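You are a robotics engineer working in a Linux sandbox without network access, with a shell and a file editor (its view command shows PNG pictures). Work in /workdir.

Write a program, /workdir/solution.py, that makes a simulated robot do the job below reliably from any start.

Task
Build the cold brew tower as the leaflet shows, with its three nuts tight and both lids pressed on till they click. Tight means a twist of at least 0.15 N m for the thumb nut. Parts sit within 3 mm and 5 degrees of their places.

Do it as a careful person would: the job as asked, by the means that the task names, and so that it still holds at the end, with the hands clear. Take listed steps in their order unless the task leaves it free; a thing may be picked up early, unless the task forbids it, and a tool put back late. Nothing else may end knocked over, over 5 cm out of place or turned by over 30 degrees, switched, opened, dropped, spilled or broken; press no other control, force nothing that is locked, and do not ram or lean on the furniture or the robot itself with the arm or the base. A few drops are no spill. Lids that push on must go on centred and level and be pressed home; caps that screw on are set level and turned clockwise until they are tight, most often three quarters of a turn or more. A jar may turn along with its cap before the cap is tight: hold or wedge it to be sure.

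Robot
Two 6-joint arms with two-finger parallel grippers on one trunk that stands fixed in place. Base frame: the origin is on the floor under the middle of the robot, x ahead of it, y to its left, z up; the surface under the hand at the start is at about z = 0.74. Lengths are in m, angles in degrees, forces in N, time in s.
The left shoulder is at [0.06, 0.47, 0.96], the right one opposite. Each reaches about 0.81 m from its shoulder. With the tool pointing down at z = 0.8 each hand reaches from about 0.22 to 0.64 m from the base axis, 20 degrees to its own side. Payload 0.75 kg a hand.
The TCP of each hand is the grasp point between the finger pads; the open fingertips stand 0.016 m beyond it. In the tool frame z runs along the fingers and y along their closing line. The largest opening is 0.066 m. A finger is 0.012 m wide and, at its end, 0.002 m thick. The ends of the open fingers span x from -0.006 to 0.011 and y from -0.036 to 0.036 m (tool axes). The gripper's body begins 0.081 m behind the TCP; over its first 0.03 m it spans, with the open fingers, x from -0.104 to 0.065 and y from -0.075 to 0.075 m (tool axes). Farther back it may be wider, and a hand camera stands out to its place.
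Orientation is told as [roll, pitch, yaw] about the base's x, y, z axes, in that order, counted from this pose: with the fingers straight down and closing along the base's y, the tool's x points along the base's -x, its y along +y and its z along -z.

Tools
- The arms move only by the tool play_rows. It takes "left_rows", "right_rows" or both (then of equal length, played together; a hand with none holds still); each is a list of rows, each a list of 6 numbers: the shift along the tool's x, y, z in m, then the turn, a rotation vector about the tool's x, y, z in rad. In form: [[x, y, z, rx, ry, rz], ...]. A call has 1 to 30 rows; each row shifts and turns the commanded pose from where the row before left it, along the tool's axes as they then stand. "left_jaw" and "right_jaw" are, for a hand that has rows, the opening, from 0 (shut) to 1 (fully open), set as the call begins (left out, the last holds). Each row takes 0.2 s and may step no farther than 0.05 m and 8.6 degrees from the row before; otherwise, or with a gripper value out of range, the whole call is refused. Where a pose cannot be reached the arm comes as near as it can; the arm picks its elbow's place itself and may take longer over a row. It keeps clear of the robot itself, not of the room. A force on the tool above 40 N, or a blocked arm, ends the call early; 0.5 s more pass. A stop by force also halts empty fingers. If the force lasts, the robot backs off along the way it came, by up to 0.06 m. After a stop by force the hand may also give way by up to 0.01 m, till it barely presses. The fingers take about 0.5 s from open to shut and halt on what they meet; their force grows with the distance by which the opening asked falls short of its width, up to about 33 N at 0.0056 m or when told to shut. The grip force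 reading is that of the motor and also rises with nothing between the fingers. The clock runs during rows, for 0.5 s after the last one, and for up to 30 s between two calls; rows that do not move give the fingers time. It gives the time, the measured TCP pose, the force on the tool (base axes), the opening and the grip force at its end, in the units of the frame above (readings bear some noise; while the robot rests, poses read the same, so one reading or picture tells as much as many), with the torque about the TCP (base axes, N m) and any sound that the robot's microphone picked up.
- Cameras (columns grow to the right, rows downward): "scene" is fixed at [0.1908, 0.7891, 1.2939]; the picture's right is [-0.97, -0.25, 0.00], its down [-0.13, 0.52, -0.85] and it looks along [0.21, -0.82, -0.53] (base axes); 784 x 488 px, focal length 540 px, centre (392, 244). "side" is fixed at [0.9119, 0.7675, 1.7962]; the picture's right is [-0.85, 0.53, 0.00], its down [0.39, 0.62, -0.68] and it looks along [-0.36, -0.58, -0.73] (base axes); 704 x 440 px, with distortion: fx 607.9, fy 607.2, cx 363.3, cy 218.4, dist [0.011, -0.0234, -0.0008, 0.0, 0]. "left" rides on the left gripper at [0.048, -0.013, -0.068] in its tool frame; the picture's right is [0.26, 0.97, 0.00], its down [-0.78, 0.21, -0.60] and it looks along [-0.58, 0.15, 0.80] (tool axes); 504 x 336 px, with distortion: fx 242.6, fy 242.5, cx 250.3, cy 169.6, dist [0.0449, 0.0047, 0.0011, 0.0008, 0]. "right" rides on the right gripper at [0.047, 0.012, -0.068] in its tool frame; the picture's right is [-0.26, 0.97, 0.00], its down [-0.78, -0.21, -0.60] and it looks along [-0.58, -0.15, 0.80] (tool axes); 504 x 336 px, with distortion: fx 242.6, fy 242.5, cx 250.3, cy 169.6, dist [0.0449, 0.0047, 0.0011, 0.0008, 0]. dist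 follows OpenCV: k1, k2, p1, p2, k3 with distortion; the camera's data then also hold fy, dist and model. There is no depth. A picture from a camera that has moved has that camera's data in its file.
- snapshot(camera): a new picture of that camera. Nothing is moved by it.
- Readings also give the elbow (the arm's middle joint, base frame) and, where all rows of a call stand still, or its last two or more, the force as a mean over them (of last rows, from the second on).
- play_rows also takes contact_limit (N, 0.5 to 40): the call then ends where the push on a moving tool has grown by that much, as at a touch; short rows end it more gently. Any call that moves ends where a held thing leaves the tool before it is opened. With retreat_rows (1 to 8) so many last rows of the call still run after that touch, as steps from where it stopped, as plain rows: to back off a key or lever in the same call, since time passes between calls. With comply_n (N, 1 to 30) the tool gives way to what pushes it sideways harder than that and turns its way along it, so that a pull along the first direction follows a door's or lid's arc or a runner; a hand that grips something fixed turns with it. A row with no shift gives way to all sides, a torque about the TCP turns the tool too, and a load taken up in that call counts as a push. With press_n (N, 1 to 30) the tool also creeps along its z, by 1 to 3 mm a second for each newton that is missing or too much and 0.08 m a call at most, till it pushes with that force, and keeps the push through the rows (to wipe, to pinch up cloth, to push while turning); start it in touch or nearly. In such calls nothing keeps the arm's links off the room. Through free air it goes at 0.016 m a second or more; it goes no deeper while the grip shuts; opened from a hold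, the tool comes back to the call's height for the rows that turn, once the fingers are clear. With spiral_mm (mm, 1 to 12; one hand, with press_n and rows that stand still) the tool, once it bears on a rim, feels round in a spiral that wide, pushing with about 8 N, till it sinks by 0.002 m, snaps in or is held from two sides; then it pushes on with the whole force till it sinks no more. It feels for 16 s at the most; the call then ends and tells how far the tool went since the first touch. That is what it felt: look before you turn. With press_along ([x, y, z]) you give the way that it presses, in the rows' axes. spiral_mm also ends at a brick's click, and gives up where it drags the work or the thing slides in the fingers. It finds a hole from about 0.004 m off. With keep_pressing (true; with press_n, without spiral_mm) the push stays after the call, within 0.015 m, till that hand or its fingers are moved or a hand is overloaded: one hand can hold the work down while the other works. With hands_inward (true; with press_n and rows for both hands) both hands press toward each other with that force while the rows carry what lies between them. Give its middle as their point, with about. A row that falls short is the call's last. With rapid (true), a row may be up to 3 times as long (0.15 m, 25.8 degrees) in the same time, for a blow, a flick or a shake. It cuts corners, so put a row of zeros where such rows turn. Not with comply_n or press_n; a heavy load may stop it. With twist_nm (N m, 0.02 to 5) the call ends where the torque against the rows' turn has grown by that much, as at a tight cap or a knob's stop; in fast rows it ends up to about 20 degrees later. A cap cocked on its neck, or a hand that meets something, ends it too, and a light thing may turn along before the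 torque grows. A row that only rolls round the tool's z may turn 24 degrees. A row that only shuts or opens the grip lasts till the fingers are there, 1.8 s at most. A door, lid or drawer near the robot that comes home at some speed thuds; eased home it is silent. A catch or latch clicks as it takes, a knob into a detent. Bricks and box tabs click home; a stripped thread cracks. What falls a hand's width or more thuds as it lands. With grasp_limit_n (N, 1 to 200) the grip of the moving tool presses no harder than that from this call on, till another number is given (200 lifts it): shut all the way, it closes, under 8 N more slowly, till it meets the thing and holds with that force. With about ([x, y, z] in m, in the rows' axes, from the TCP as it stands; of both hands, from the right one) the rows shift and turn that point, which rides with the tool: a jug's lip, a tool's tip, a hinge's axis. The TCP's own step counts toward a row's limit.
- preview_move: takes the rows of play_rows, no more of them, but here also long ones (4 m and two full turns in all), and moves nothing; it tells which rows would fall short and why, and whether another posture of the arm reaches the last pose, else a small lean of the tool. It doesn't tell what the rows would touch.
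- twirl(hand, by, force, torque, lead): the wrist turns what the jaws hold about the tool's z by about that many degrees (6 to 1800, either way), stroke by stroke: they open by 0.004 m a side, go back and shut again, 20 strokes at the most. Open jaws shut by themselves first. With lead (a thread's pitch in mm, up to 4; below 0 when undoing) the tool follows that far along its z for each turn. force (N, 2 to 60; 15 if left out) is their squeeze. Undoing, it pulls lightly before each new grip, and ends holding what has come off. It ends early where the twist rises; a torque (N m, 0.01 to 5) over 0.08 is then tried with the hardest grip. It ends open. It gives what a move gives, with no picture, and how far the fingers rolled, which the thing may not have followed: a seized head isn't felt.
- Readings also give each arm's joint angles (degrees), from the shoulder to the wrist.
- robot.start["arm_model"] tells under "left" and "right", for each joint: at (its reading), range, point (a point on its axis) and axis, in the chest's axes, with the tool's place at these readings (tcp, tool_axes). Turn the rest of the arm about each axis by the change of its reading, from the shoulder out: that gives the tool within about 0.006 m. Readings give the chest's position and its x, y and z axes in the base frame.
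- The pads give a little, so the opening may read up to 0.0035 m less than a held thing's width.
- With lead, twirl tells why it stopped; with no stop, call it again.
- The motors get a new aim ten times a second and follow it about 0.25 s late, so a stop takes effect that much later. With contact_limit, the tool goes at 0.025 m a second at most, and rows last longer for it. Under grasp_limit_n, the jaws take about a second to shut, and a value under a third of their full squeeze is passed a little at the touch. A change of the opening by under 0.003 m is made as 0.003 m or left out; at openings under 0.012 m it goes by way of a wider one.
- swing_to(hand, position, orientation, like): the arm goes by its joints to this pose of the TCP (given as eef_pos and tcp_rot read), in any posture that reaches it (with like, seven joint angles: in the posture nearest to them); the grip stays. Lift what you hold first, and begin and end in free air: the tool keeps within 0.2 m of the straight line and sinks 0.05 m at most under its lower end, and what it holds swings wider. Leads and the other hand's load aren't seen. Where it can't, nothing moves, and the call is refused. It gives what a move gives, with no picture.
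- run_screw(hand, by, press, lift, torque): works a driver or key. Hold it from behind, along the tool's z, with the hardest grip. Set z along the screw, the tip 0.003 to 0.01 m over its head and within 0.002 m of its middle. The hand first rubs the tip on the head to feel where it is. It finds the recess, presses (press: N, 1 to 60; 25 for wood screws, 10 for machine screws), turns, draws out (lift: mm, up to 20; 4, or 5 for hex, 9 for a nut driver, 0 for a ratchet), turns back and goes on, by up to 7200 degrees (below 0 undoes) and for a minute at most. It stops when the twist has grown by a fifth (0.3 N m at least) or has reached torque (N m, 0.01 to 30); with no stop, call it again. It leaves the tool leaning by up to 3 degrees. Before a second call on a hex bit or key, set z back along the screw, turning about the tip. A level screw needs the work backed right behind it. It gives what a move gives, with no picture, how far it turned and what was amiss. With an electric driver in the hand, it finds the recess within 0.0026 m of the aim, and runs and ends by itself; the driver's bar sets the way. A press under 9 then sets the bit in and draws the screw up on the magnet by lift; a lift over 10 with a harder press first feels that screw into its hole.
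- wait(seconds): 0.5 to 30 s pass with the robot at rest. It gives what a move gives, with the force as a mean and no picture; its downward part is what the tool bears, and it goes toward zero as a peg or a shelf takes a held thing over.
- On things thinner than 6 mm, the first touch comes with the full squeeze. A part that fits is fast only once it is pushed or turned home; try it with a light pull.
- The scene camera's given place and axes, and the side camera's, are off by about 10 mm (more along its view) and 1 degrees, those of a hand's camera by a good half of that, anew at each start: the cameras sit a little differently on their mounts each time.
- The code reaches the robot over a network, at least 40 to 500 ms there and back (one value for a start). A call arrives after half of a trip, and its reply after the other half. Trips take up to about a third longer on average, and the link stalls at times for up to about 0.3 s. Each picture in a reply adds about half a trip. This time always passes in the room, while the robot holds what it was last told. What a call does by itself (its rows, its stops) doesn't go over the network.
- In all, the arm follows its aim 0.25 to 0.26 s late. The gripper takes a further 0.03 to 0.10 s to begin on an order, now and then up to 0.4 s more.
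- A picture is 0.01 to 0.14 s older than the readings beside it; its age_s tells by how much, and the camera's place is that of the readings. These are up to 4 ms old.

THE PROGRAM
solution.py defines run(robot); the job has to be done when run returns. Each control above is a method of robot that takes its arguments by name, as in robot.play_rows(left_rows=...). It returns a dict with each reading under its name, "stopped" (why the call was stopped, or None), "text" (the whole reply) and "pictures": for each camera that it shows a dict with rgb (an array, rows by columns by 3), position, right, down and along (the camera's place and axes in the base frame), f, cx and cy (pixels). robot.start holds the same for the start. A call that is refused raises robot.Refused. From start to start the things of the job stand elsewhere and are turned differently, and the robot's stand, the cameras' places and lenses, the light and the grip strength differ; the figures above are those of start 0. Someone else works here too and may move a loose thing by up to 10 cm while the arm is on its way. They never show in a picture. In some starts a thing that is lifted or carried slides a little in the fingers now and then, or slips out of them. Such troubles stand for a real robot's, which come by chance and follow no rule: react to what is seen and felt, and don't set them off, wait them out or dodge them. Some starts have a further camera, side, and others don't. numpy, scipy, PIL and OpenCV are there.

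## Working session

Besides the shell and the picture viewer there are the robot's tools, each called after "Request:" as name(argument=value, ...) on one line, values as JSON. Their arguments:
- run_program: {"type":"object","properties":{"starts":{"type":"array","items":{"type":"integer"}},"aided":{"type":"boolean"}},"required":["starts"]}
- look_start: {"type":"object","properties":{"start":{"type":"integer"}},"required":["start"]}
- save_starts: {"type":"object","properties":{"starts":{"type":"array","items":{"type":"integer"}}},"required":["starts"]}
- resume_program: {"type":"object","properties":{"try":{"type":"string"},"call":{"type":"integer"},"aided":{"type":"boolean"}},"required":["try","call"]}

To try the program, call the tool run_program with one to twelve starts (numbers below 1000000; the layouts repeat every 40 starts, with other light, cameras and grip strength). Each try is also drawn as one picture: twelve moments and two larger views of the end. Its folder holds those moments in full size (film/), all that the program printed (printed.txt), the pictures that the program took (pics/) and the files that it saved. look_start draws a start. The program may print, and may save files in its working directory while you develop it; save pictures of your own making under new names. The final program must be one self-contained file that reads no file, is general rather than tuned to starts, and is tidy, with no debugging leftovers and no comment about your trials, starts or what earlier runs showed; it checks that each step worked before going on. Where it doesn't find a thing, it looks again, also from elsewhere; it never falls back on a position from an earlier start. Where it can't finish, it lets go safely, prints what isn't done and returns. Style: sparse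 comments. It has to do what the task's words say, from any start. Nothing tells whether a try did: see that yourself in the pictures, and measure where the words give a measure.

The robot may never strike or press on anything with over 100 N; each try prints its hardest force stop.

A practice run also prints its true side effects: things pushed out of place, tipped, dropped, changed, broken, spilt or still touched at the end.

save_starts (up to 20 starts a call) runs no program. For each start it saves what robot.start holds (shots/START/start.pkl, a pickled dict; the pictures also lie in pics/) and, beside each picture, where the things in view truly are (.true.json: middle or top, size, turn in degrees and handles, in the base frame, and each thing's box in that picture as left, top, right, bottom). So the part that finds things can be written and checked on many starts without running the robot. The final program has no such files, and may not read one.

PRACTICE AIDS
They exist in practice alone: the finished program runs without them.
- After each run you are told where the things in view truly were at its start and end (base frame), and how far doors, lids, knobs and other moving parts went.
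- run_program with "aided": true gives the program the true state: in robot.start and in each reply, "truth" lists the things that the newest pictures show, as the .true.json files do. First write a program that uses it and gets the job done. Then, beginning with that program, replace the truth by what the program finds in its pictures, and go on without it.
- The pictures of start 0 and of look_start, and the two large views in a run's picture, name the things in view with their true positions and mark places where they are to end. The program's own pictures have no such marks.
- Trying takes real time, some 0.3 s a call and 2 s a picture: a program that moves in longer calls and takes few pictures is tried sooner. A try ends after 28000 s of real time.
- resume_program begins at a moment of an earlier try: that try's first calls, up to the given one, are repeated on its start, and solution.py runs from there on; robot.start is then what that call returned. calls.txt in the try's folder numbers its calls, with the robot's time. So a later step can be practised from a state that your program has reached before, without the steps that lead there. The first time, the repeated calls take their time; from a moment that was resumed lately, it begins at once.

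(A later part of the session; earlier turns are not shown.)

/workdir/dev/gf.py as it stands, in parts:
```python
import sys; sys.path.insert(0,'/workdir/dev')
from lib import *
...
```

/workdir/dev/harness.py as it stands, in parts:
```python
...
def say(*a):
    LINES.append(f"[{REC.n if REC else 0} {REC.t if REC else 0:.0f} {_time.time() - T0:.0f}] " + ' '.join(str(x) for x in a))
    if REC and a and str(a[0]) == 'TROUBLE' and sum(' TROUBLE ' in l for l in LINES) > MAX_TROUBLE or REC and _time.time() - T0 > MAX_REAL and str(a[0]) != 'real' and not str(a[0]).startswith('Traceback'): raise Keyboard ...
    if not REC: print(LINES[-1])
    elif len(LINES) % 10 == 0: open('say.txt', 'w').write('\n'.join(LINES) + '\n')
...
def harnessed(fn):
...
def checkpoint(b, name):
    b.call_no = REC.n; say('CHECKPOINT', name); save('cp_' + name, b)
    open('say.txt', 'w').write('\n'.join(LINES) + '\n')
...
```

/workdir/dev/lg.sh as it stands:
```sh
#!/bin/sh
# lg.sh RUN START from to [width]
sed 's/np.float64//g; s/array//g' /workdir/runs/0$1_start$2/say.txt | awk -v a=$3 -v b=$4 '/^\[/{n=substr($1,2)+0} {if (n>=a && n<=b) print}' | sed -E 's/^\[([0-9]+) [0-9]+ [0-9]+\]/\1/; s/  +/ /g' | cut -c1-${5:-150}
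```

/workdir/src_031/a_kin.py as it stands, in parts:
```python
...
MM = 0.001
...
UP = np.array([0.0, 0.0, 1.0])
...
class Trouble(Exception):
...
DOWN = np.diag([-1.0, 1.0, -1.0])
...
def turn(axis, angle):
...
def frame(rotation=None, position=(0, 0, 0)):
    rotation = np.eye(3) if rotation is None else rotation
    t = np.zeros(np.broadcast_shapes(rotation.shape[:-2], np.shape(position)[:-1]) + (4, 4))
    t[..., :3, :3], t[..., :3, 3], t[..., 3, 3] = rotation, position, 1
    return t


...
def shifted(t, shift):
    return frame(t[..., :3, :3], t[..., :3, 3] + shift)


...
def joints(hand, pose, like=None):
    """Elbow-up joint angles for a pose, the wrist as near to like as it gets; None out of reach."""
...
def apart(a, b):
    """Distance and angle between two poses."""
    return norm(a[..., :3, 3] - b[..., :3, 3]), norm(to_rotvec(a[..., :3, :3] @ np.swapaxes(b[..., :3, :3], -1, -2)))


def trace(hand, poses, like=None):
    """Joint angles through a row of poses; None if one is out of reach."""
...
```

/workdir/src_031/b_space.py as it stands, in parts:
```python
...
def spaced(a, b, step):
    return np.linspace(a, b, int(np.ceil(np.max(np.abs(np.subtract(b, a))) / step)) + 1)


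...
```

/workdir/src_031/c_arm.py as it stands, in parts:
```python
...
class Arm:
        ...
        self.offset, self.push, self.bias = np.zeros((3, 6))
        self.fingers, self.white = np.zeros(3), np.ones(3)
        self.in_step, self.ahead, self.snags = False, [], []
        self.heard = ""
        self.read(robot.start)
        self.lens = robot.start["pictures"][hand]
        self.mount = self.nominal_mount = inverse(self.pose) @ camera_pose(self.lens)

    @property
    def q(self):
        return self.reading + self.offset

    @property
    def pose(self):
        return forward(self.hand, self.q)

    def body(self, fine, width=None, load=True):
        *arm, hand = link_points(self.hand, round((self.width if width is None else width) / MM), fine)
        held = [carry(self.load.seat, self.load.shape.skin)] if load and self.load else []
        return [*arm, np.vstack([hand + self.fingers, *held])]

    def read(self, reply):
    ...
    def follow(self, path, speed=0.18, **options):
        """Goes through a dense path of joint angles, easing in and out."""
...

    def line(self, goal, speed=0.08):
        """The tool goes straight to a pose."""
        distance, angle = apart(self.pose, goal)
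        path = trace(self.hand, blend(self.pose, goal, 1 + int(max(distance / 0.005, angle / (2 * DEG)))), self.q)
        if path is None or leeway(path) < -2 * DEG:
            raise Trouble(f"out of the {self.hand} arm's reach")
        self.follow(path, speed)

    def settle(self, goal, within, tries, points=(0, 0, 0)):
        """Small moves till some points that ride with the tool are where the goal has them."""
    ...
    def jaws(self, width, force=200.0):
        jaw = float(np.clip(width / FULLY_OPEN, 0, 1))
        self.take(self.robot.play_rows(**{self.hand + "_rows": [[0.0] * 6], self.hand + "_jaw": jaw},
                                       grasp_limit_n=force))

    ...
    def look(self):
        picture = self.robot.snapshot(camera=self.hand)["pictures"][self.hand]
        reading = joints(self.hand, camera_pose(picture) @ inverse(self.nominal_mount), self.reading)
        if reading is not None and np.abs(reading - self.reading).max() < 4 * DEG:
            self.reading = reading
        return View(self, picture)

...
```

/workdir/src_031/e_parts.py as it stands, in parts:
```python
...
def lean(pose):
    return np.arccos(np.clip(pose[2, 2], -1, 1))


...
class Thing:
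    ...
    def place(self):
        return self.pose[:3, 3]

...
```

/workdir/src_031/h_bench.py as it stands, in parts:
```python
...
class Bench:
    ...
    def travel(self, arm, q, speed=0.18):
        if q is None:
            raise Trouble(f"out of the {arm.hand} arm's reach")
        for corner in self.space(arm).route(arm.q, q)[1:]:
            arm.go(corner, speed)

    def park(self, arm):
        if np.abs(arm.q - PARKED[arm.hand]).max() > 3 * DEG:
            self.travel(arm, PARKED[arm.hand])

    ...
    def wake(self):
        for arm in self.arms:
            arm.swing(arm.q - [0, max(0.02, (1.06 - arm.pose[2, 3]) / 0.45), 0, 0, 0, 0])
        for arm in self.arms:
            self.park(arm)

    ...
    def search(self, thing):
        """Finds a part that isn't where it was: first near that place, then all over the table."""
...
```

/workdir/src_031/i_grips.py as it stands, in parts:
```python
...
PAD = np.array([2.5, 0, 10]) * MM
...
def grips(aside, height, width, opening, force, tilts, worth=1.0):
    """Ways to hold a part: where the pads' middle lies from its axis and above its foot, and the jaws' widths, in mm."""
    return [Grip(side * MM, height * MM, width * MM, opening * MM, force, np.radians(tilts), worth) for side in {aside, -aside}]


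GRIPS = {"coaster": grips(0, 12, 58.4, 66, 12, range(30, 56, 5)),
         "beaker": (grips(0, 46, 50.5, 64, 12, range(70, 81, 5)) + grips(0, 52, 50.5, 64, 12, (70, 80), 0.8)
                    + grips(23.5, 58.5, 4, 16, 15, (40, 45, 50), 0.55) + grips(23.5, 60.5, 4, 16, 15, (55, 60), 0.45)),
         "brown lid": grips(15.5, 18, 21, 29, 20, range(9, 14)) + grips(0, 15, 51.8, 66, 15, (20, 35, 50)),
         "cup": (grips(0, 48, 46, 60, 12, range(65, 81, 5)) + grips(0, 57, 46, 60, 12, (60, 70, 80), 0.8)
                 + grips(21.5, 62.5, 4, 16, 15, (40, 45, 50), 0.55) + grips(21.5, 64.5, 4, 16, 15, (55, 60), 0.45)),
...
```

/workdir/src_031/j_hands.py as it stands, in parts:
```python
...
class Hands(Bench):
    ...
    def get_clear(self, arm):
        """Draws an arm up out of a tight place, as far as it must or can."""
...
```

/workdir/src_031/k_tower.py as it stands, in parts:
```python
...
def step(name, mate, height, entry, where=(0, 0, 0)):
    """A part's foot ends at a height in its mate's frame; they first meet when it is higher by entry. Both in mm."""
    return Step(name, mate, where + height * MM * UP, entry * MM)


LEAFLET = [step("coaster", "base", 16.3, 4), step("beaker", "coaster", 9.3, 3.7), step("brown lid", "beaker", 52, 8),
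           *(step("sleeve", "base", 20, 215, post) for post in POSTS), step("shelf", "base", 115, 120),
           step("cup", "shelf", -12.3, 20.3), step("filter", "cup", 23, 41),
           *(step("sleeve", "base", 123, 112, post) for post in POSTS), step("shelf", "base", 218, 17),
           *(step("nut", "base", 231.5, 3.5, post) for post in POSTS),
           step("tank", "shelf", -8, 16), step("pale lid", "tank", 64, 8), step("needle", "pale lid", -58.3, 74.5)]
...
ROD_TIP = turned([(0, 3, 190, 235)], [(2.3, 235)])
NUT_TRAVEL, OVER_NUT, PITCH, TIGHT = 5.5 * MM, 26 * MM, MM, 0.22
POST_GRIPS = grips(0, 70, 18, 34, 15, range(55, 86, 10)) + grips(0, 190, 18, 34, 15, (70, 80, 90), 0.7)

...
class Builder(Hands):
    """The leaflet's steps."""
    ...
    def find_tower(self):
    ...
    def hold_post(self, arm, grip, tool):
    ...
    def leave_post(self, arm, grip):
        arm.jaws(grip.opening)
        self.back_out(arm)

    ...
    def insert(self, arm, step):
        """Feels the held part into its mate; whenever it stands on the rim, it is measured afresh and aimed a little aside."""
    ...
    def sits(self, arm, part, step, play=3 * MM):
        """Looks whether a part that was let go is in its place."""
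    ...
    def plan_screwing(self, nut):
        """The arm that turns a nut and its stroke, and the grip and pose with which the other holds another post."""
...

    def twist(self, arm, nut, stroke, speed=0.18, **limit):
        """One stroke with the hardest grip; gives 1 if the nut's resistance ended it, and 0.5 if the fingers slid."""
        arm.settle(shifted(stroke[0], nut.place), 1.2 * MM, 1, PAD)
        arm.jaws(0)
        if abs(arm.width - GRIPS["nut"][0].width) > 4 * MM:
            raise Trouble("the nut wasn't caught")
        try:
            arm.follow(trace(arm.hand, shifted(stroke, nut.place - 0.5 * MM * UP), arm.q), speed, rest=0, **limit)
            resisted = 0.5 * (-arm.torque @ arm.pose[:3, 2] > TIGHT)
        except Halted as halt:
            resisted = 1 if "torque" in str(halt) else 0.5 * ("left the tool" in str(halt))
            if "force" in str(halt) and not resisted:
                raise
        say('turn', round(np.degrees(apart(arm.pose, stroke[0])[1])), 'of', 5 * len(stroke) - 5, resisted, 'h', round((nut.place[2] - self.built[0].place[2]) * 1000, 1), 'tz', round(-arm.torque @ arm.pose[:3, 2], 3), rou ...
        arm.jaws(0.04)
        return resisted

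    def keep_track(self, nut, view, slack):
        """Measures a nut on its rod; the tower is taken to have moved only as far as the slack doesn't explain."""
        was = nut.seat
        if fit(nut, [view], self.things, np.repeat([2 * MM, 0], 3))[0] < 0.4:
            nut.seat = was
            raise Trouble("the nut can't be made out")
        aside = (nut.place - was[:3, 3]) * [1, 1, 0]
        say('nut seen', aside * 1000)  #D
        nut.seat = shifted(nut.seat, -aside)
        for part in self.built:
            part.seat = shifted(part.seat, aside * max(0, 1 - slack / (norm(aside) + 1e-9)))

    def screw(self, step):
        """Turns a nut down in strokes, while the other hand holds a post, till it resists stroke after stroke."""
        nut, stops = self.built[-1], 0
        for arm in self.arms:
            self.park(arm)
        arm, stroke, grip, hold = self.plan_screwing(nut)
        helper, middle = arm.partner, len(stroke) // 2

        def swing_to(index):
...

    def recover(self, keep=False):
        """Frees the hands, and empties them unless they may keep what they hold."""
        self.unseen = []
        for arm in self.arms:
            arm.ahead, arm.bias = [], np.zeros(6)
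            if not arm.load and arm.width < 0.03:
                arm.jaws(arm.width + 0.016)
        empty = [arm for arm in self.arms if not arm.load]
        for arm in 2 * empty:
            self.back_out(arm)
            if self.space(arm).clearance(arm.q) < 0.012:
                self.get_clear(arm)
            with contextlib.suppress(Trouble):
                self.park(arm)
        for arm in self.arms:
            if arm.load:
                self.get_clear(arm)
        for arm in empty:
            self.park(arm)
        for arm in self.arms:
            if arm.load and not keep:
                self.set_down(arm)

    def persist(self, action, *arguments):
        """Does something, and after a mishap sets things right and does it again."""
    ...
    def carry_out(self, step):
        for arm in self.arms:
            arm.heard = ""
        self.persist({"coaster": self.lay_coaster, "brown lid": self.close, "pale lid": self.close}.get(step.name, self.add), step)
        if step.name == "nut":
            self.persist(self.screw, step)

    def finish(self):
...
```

View /workdir/runs/031_start116/film.png

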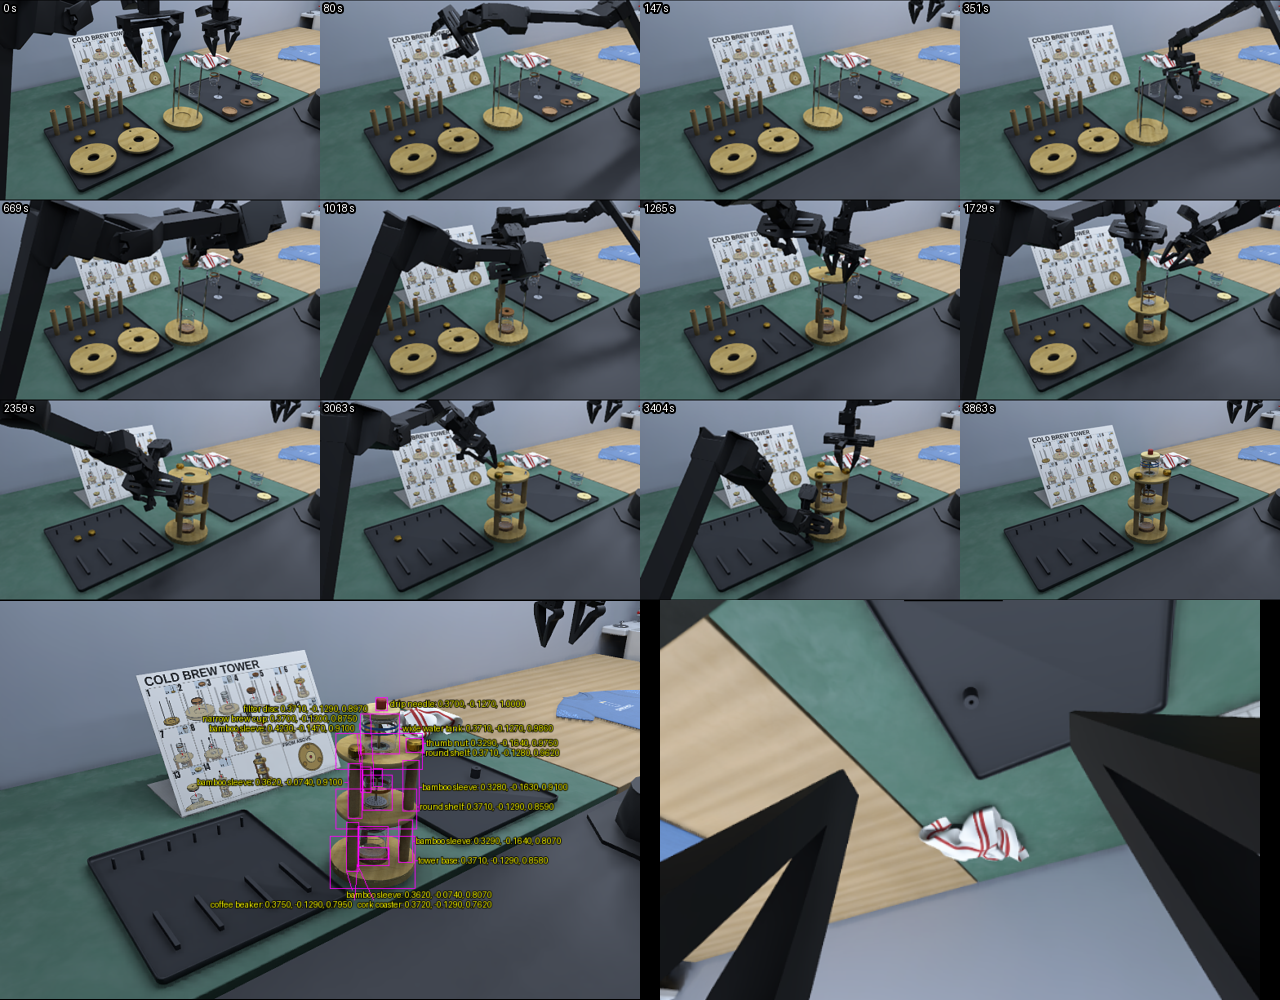

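```bash
cd /workdir; for s in 115 116 117 118 146 160 162 164 165 168 170 171; do echo "== $s"; dev/lg.sh 31 $s 0 9999 170 | awk '/===== coaster/{p=1} /===== sleeve/{p=0} p' | grep -E 'CHECK [a-z]|TROUBLE|lower|in\?|^[0-9]+ plan (beaker|brown)|press' | cut -d' ' -f2- | tr '\n' ';' | cut -c1-900; echo; done
```

```text
== 115
CHECK coaster 0.88 [ 0.48 -0.79 -0.57] [-0.13 0.07];plan beaker right 1.26 (0.0, 75, 0.046, ([ 45., 56., 84., -73., 84., 141.]));in? [ 1.44 -2.82 1.73];lower -2 [0.47 0.17 1.65] [-1.9 -1.3 -2.7];CHECK beaker 0.79 [-0.29 -0.33 -0.13] [0.93 0.95];plan brown lid right 0.71 (0.0155, 11, 0.018, ([ 23., 17., 133., -12., 39., 147.]));in? [ 1.51 -12.54 5.7 ];lower -2 [1.13 1.13 2.07] [ 4.4 8. -1. ];CHECK brown lid 0.84 [-2.55 -0.2 1.95] [-0.79 1.07];press right 0.44 13;

== 116
CHECK coaster 0.78 [ 0.57 -0.98 -1.45] [-0.62 1.47];plan beaker right 1.28 (0.0, 75, 0.046, ([ 29., 44., 118., 46., -62., -13.]));in? [ 2.35 -3.8 0.6 ];lower -2 [ 2.08 -0.51 1.97] [ 2.5 1.7 -3.4];CHECK beaker 0.9 [ 2.46 -0.11 -0.9 ] [ 0.17 -0.4 ];plan brown lid right 0.75 (0.0155, 11, 0.018, ([ -6., 20., 127., 11., 42., -147.]));in? [ 0.51 -6.8 0.37];lower -2 [0.22 2.44 1.49] [0.1 0.7 8.9];CHECK brown lid 1.04 [ 0.8 2.79 -0.15] [-0.79 -0.06];press right 0.45 13;

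== 117
CHECK coaster 0.85 [ 0.3 0.54 -0.6 ] [-0.16 0.1 ];plan beaker right 1.27 (0.0, 75, 0.046, ([ 34., 58., 78., -73., 86., 136.]));in? [ 1.05 -2.84 0.27];lower -2 [ 1.98 -0.4 0.96] [-0.5 -2.4 1.6];CHECK beaker 0.92 [ 1.48 1.12 -0.49] [ 1.15 -0.54];plan brown lid right 0.69 (0.0155, 12, 0.018, ([ 17., 12., 143., -16., 34., 145.]));TROUBLE Halted('the brown lid has slipped from the fingers');plan brown lid right 0.66 (0.0155, 12, 0.018, ([ 13., 12., 142., -15., 35., 146.]));in? [ 1.39 -6.76 0.75];lower -2 [-0.41 -0.8 2.01] [1.3 4.2 1.3];CHECK brown lid 1.09 [1.17 1.48 0.23] [-0.41 0.02];press right 0.44 11;

== 118
TROUBLE Trouble('the coaster has moved');CHECK coaster 0.78 [ 0.4 -0.29 -0.51] [-0.08 -0.15];plan beaker right 1.29 (0.0, 75, 0.046, ([ 35., 50., 102., 44., -53., -20.]));in? [ 1.57 -5.06 0.45];lower -2 [0.08 1.37 0.77] [ 2.3 2.1 -3.7];CHECK beaker 0.8 [ 0.36 1.42 -0.21] [0.36 0.49];plan brown lid right 0.74 (0.0155, 12, 0.018, ([ 12., 23., 121., 11., 45., -147.]));in? [ 0.27 -8.99 1.11];lower -2 [0.47 1.33 1.19] [ 2.8 4.2 -0.2];CHECK brown lid 1.18 [0.02 0.52 0.26] [-0.55 0.49];press right 0.41 11;

== 146
CHECK coaster 0.77 [-0.18 0.58 -1.34] [-0.86 1.51];plan beaker right 1.29 (0.0, 75, 0.046, ([ 30., 47., 108., 50., -57., -20.]));in? [ 2.4 -0.8 0.76];in? [ 4.34 -1.37 0.69];in? [ 1.23 -1.67 0.69];lower -2 [2.23 0.7 1.29] [-3. -2.4 3.5];CHECK beaker 0.76 [ 1.66 1.01 -0.57] [-0. 0.72];plan brown lid right 0.72 (0.0155, 12, 0.018, ([ 16., 23., 122., -12., 45., 145.]));in? [ 1.97 -8.79 0.83];lower -2 [-0.06 0.38 1.24] [-4.7 -5.1 2. ];CHECK brown lid 0.95 [-0.6 1.58 0.2 ] [-0.86 0.37];press right 0.49 13;

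== 160
CHECK coaster 0.76 [ 0.81 0.47 -1.4 ] [-0.24 1.66];plan beaker right 1.27 (0.0, 75, 0.046, ([ 34., 45., 116., 32., -58., -10.]));in? [ 2.93 -3.42 1.23];lower -2 [ 0.63 -0.26 1.53] [ 2.8 2.6 -3.4];CHECK beaker 0.82 [ 0.82 -0.06 -0.06] [-0.56 -1.05];plan brown lid right 0.74 (0.0155, 12, 0.018, ([ 20., 19., 130., -13., 40., 145.]));in? [ 1.21 -9.37 1.45];lower -2 [-0.57 -0.29 0.72] [-2.9 -5.4 0.3];CHECK brown lid 1.05 [ 0.46 -1.42 0.14] [-0.16 0.17];press left 0.63 45;

== 162
CHECK coaster 0.96 [ 0.07 0.67 -0.38] [-0.3 0.13];plan beaker right 1.21 (0.0, 75, 0.046, ([ 46., 60., 75., -93., 66., 133.]));in? [ 4.25 -2.28 0.51];in? [ 2.85 -2.63 0.3 ];lower -2 [0.64 0.51 1.35] [1.2 1. 2.7];CHECK beaker 0.95 [ 1.22 0.35 -0.26] [0.36 1.37];plan brown lid right 0.7 (0.0155, 12, 0.018, ([ 20., 26., 116., -7., 26., 20.]));in? [ 0.7 -8.53 1.49];lower -2 [-0.38 -0.07 1.43] [ 4.2 5.9 -0.4];CHECK brown lid 1.23 [0.41 1.88 0.09] [-0.4 0.47];press left 0.67 45;

== 164
CHECK coaster 0.83 [ 0.58 0.12 -1.3 ] [-1.09 0.87];plan beaker right 1.2 (0.0, 75, 0.046, ([ 25., 55., 90., 35., -44., -20.]));in? [ 4.27 -4.25 0.18];in? [ 4.45 -4.1 0.37];in? [ 2.72 -3.71 0.28];lower -2 [-0.14 0.63 1.57] [0.8 0.9 1.8];CHECK beaker 0.83 [ 0.41 0.68 -0.69] [-0.08 -0.49];plan brown lid right 0.66 (0.0155, 12, 0.018, ([ 33., 30., 108., -11., 51., 143.]));in? [ 1.33 -8.08 1.04];lower -2 [0.41 1.05 2.4 ] [3.4 6.4 0.5];CHECK brown lid 1.15 [0.14 0.8 0.22] [0.58 1.25];press left 0.57 45;

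== 165
CHECK coaster 0.75 [ 0.62 -0.73 -1.46] [-0.66 1.49];plan beaker right 1.3 (0.0, 75, 0.046, ([ 20., 44., 118., 2., -58., -1.]));in? [ 0.17 -1.87 0.65];lower -2 [2.55 0.77 1.67] [-2.6 -3. 3.6];CHECK beaker 0.81 [2.06 1.01 0.14] [-0.32 -0.87];plan brown lid right 0.71 (0.0155, 12, 0.018, ([ 13., 19., 130., -14., 40., 144.]));TROUBLE Halted('the brown lid has slipped from the fingers');plan brown lid right 0.71 (0.0155, 12, 0.018, ([ 11., 20., 128., -12., 42., 147.]));in? [ 1.94 -8.45 1. ];lower -2 [-0.26 -0.52 0.54] [ 4.1 7.1 -0.8];CHECK brown lid 1.15 [ 0.93 -1.02 -0.73] [-0.15 -0.48];press right 0.59 45;

== 168
CHECK coaster 0.92 [ 0.18 0.78 -0.52] [-0.2 0. ];plan beaker right 1.25 (0.0, 75, 0.046, ([ 49., 59., 76., 75., -55., -45.]));in? [ 2.5 -3.51 0.68];lower -2 [1.32 0.32 0.97] [ 3.5 3.9 -4.1];CHECK beaker 0.89 [ 2.05 0.68 -0.11] [0.49 1.17];plan brown lid left 0.0 None;plan brown lid left 0.5 (-0.0155, 12, 0.018, ([-44., 57., 53., -7., 59., 31.]));in? [ 0.56 -8.41 1.36];lower -2 [-0.76 -0.05 1.03] [ 4.3 -6.9 -0.6];CHECK brown lid 1.18 [ 0.11 -0.28 0.05] [-0.88 -0.87];press left 0.42 13;

== 170
CHECK coaster 0.9 [ 0.1 -0.84 -0.47] [-0.14 -0.07];plan beaker right 1.27 (0.0, 75, 0.046, ([ 44., 58., 80., -51., 102., 147.]));in? [ 0.25 -3.74 0.56];lower -2 [0.64 0.97 1.7 ] [-0.3 -0.9 -2.9];CHECK beaker 0.79 [ 0.32 0.54 -0.42] [0.25 0.25];plan brown lid right 0.68 (0.0155, 11, 0.018, ([ 4., 18., 130., 12., 40., -144.]));TROUBLE Awkward('no way to bring the brown lid in');plan brown lid right 0.64 (0.0155, 12, 0.018, ([ 41., 56., 55., 12., 72., -110.]));in? [ 0.7 -6.93 0.71];lower -2 [0.83 1.21 2.78] [-2.9 -3.6 2.9];CHECK brown lid 1.12 [1.28 1.26 0.41] [-0.68 0.35];press right 0.39 13;

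== 171
CHECK coaster 0.78 [ 0.54 -0.61 -1.35] [-0.35 1.64];plan beaker right 1.3 (0.0, 75, 0.046, ([ 24., 44., 119., 21., -59., -6.]));in? [ 4.9 -2.45 0.64];in? [ 4.45 -2.46 0.26];in? [ 2.95 -2.93 0.43];lower -2 [0.3 0.69 2.25] [1. 1.6 3. ];CHECK beaker 0.79 [ 0.57 0.27 -0.46] [0.3 0.64];plan brown lid right 0.74 (0.0155, 12, 0.018, ([ 13., 25., 117., -11., 47., 147.]));in? [ 2.04 -9.55 1.28];lower -2 [-0.46 0.04 1.18] [-2.9 -4.2 -0.3];CHECK brown lid 1.07 [0.71 0.65 0.22] [-0.37 -0.09];press right 0.7 45;
```

```bash
cd /workdir; cat dev/ed.py; python3 - <<'E'
import sys; sys.path.insert(0,'/workdir/dev')
from ed import *
f='/workdir/src/k_tower.py'
s=open(f).read()
a=s.index('    def twist(self, arm, nut, stroke, speed'); b=s.index('    def keep_track(')
s=s[:a]+s[b:]
a=s.index('    def screw(self, step):'); b=s.index('    def recover(')
new='''    def wind_back(self, arm, nut, stroke, index):
        here = np.argmin([apart(arm.pose, pose)[1] for pose in stroke])
        arm.follow(trace(arm.hand, shifted(stroke[spaced(here, index, 1).round().astype(int)], nut.place), arm.q))

    def grip_nut(self, arm, nut, stroke, index, slack):
        self.wind_back(arm, nut, stroke, index)
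        self.keep_track(nut, arm.look(), slack)
        arm.settle(shifted(stroke[index], nut.place), 1.2 * MM, 1, PAD)
        arm.jaws(0)
        if abs(arm.width - GRIPS["nut"][0].width) > 4 * MM:
            raise Trouble("the nut wasn't caught")

    def spin(self, arm, nut, stroke):
        """One long stroke; tells whether the nut resisted."""
        self.grip_nut(arm, nut, stroke, 0, 2 * MM)
        try:
            arm.follow(trace(arm.hand, shifted(stroke, nut.place - 0.5 * MM * UP), arm.q), rest=0, twist_nm=0.07)
            resisted = arm.twist > SNUG
        except Halted as halt:
            if "torque" not in str(halt) and "left the tool" not in str(halt):
                raise
            resisted = True
        say('turn', round(np.degrees(apart(arm.pose, stroke[0])[1])), 'of', 5 * len(stroke) - 5, int(resisted), 'h', round((nut.place[2] - self.built[0].place[2]) * 1000, 1), 'tz', round(arm.twist, 3), round(arm.width * 1000, 1), arm.force, arm.heard)  #D
        arm.jaws(0.04)
        return resisted

    def tighten(self, arm, nut, stroke):
        """Small turns with a fresh grip, till the fingers slide; gives the greatest twist that the nut stood."""
        middle, felt = len(stroke) // 2, [0.0]
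        self.grip_nut(arm, nut, stroke, middle, 0.0)
        with contextlib.suppress(Halted):
            for angle in np.radians(range(3, 19, 3)):
                arm.line(shifted(frame(turn(2, -angle)) @ stroke[middle], nut.place), 0.04, rest=0)
                felt.append(arm.twist)
                if felt[-1] > 0.36 or len(felt) > 2 and (max(felt) < SNUG or felt[-1] < felt[-2]):
                    break
        say('tighten', np.round(np.array(felt[1:]) * 100), round(arm.width * 1000, 1), 'h', round((nut.place[2] - self.built[0].place[2]) * 1000, 1), arm.heard)  #D
        arm.jaws(0.04)
        return max(felt)

    def screw(self, step):
        """Turns a nut down in strokes, while the other hand holds a post, till it stands twist after twist."""
        nut, firm = self.built[-1], 0.0
        for arm in self.arms:
            self.park(arm)
        arm, stroke, grip, hold = self.plan_screwing(nut)
        helper, middle = arm.partner, len(stroke) // 2
        say('screw', arm.hand, round(np.degrees(lean(stroke[0] @ frame(DOWN)))), 5 * len(stroke), 'hold', grip.height)  #D
        self.hold_post(helper, grip, hold)
        arm.jaws(0.04)
        self.travel(arm, joints(arm.hand, shifted(stroke[middle], nut.place + OVER_NUT * UP)))
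        self.keep_track(nut, arm.look(), 0.0)
        arm.line(shifted(stroke[middle], nut.place), 0.04)
        resisted = True
        for _ in range(16 + 9 * 72 // len(stroke)):
            if resisted:
                twist = self.tighten(arm, nut, stroke)
                firm, resisted = max(firm + min(twist - TIGHT, 0.1), 0), twist > SNUG
            else:
                resisted = self.spin(arm, nut, stroke)
            if firm > 0.11:
                break
        self.wind_back(arm, nut, stroke, middle)
        self.get_clear(arm)
        self.leave_post(helper, grip)
        self.find_tower()
        if not self.sits(arm, nut, step._replace(place=step.place - NUT_TRAVEL * UP), 2 * MM) or firm <= 0.11:
            raise Trouble("the nut doesn't get tight")

'''
s=s[:a]+new+s[b:]
s=s.replace('NUT_TRAVEL, OVER_NUT, PITCH, TIGHT = 5.5 * MM, 26 * MM, MM, 0.22\n','NUT_TRAVEL, OVER_NUT, PITCH = 5.5 * MM, 26 * MM, MM\n# Twists as read, in N m; the wrist\'s own friction is about 0.06 of them.\nSNUG, TIGHT = 0.15, 0.21\n')
open(f,'w').write(s)
f='/workdir/src/c_arm.py'
s=open(f).read()
s=s.replace('''    def line(self, goal, speed=0.08):''','''    def line(self, goal, speed=0.08, **options):''').replace('''        self.follow(path, speed)

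    def settle''','''        self.follow(path, speed, **options)

    def settle''')
s=s.replace('''    def body(self, fine''','''    @property
    def twist(self):
        return -self.torque @ self.pose[:3, 2]

    def body(self, fine''')
open(f,'w').write(s)
E
cat > dev/x1.py <<'E'
POST_GRIPS = grips(0, 70, 6, 26, 200, range(55, 86, 10)) + grips(0, 170, 6, 26, 200, (70, 80, 90), 0.7)
MAX_REAL = 3000
def xrun(robot):
    b = Builder(robot)
    b.wake(); b.persist(b.calibrate); b.persist(b.prepare); b.persist(b.stand)
    for i in (13, 14):
        checkpoint(b, str(i)); say('=====', i); b.carry_out(LEAFLET[i])
    b.finish()
run = harnessed(xrun)
E
cat > dev/tw.py <<'E'
import sys,re,glob
for run in sys.argv[1:]:
  for f in sorted(glob.glob(f'/workdir/runs/0{run}_start*/say.txt')):
    out=''
    for l in open(f):
        m=re.search(r'\] turn (\d+) of (\d+) (\S+) h (\S+) tz (\S+) (\S+)',l)
        t=re.search(r'\] tighten \[(.*)\] (\S+) h (\S+)',l)
        if '] screw ' in l: out+='\n'+f.split('start')[1].split('/')[0]+' '+l.split('] screw ')[1].split('hold')[0].strip()+': '
        elif m:
            a,b,r,h,tz,w=m.groups()
            out+=(f"{float(h)-226:.1f}/{float(tz)*100:.0f}!({a})" if r!='0' else f"{float(tz)*100:.0f}")+('X' if float(w)<22 else '')+' '
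        elif t: out+='<'+','.join(x.rstrip('.') for x in t.group(1).split())+('X' if float(t.group(2))<22 else '')+'> '
        elif 'TROUBLE' in l and out: out+='['+l.split('TROUBLE')[1].strip()[9:30]+']'
    print(out,end='')
E
dev/mk.sh x1.py
```

```text
def sub(p,*pairs):
    if isinstance(pairs[0],str): pairs=list(zip(pairs[::2],pairs[1::2]))
    p='/workdir/src/'+p;s=open(p).read()
    for a,b in pairs:
        assert s.count(a)==1,(s.count(a),a)
        s=s.replace(a,b)
    open(p,'w').write(s)
def between(p,a,b,new):
    p='/workdir/src/'+p;s=open(p).read();i=s.index(a);j=s.index(b,i) if b else len(s)
    open(p,'w').write(s[:i]+new+s[j:])
```

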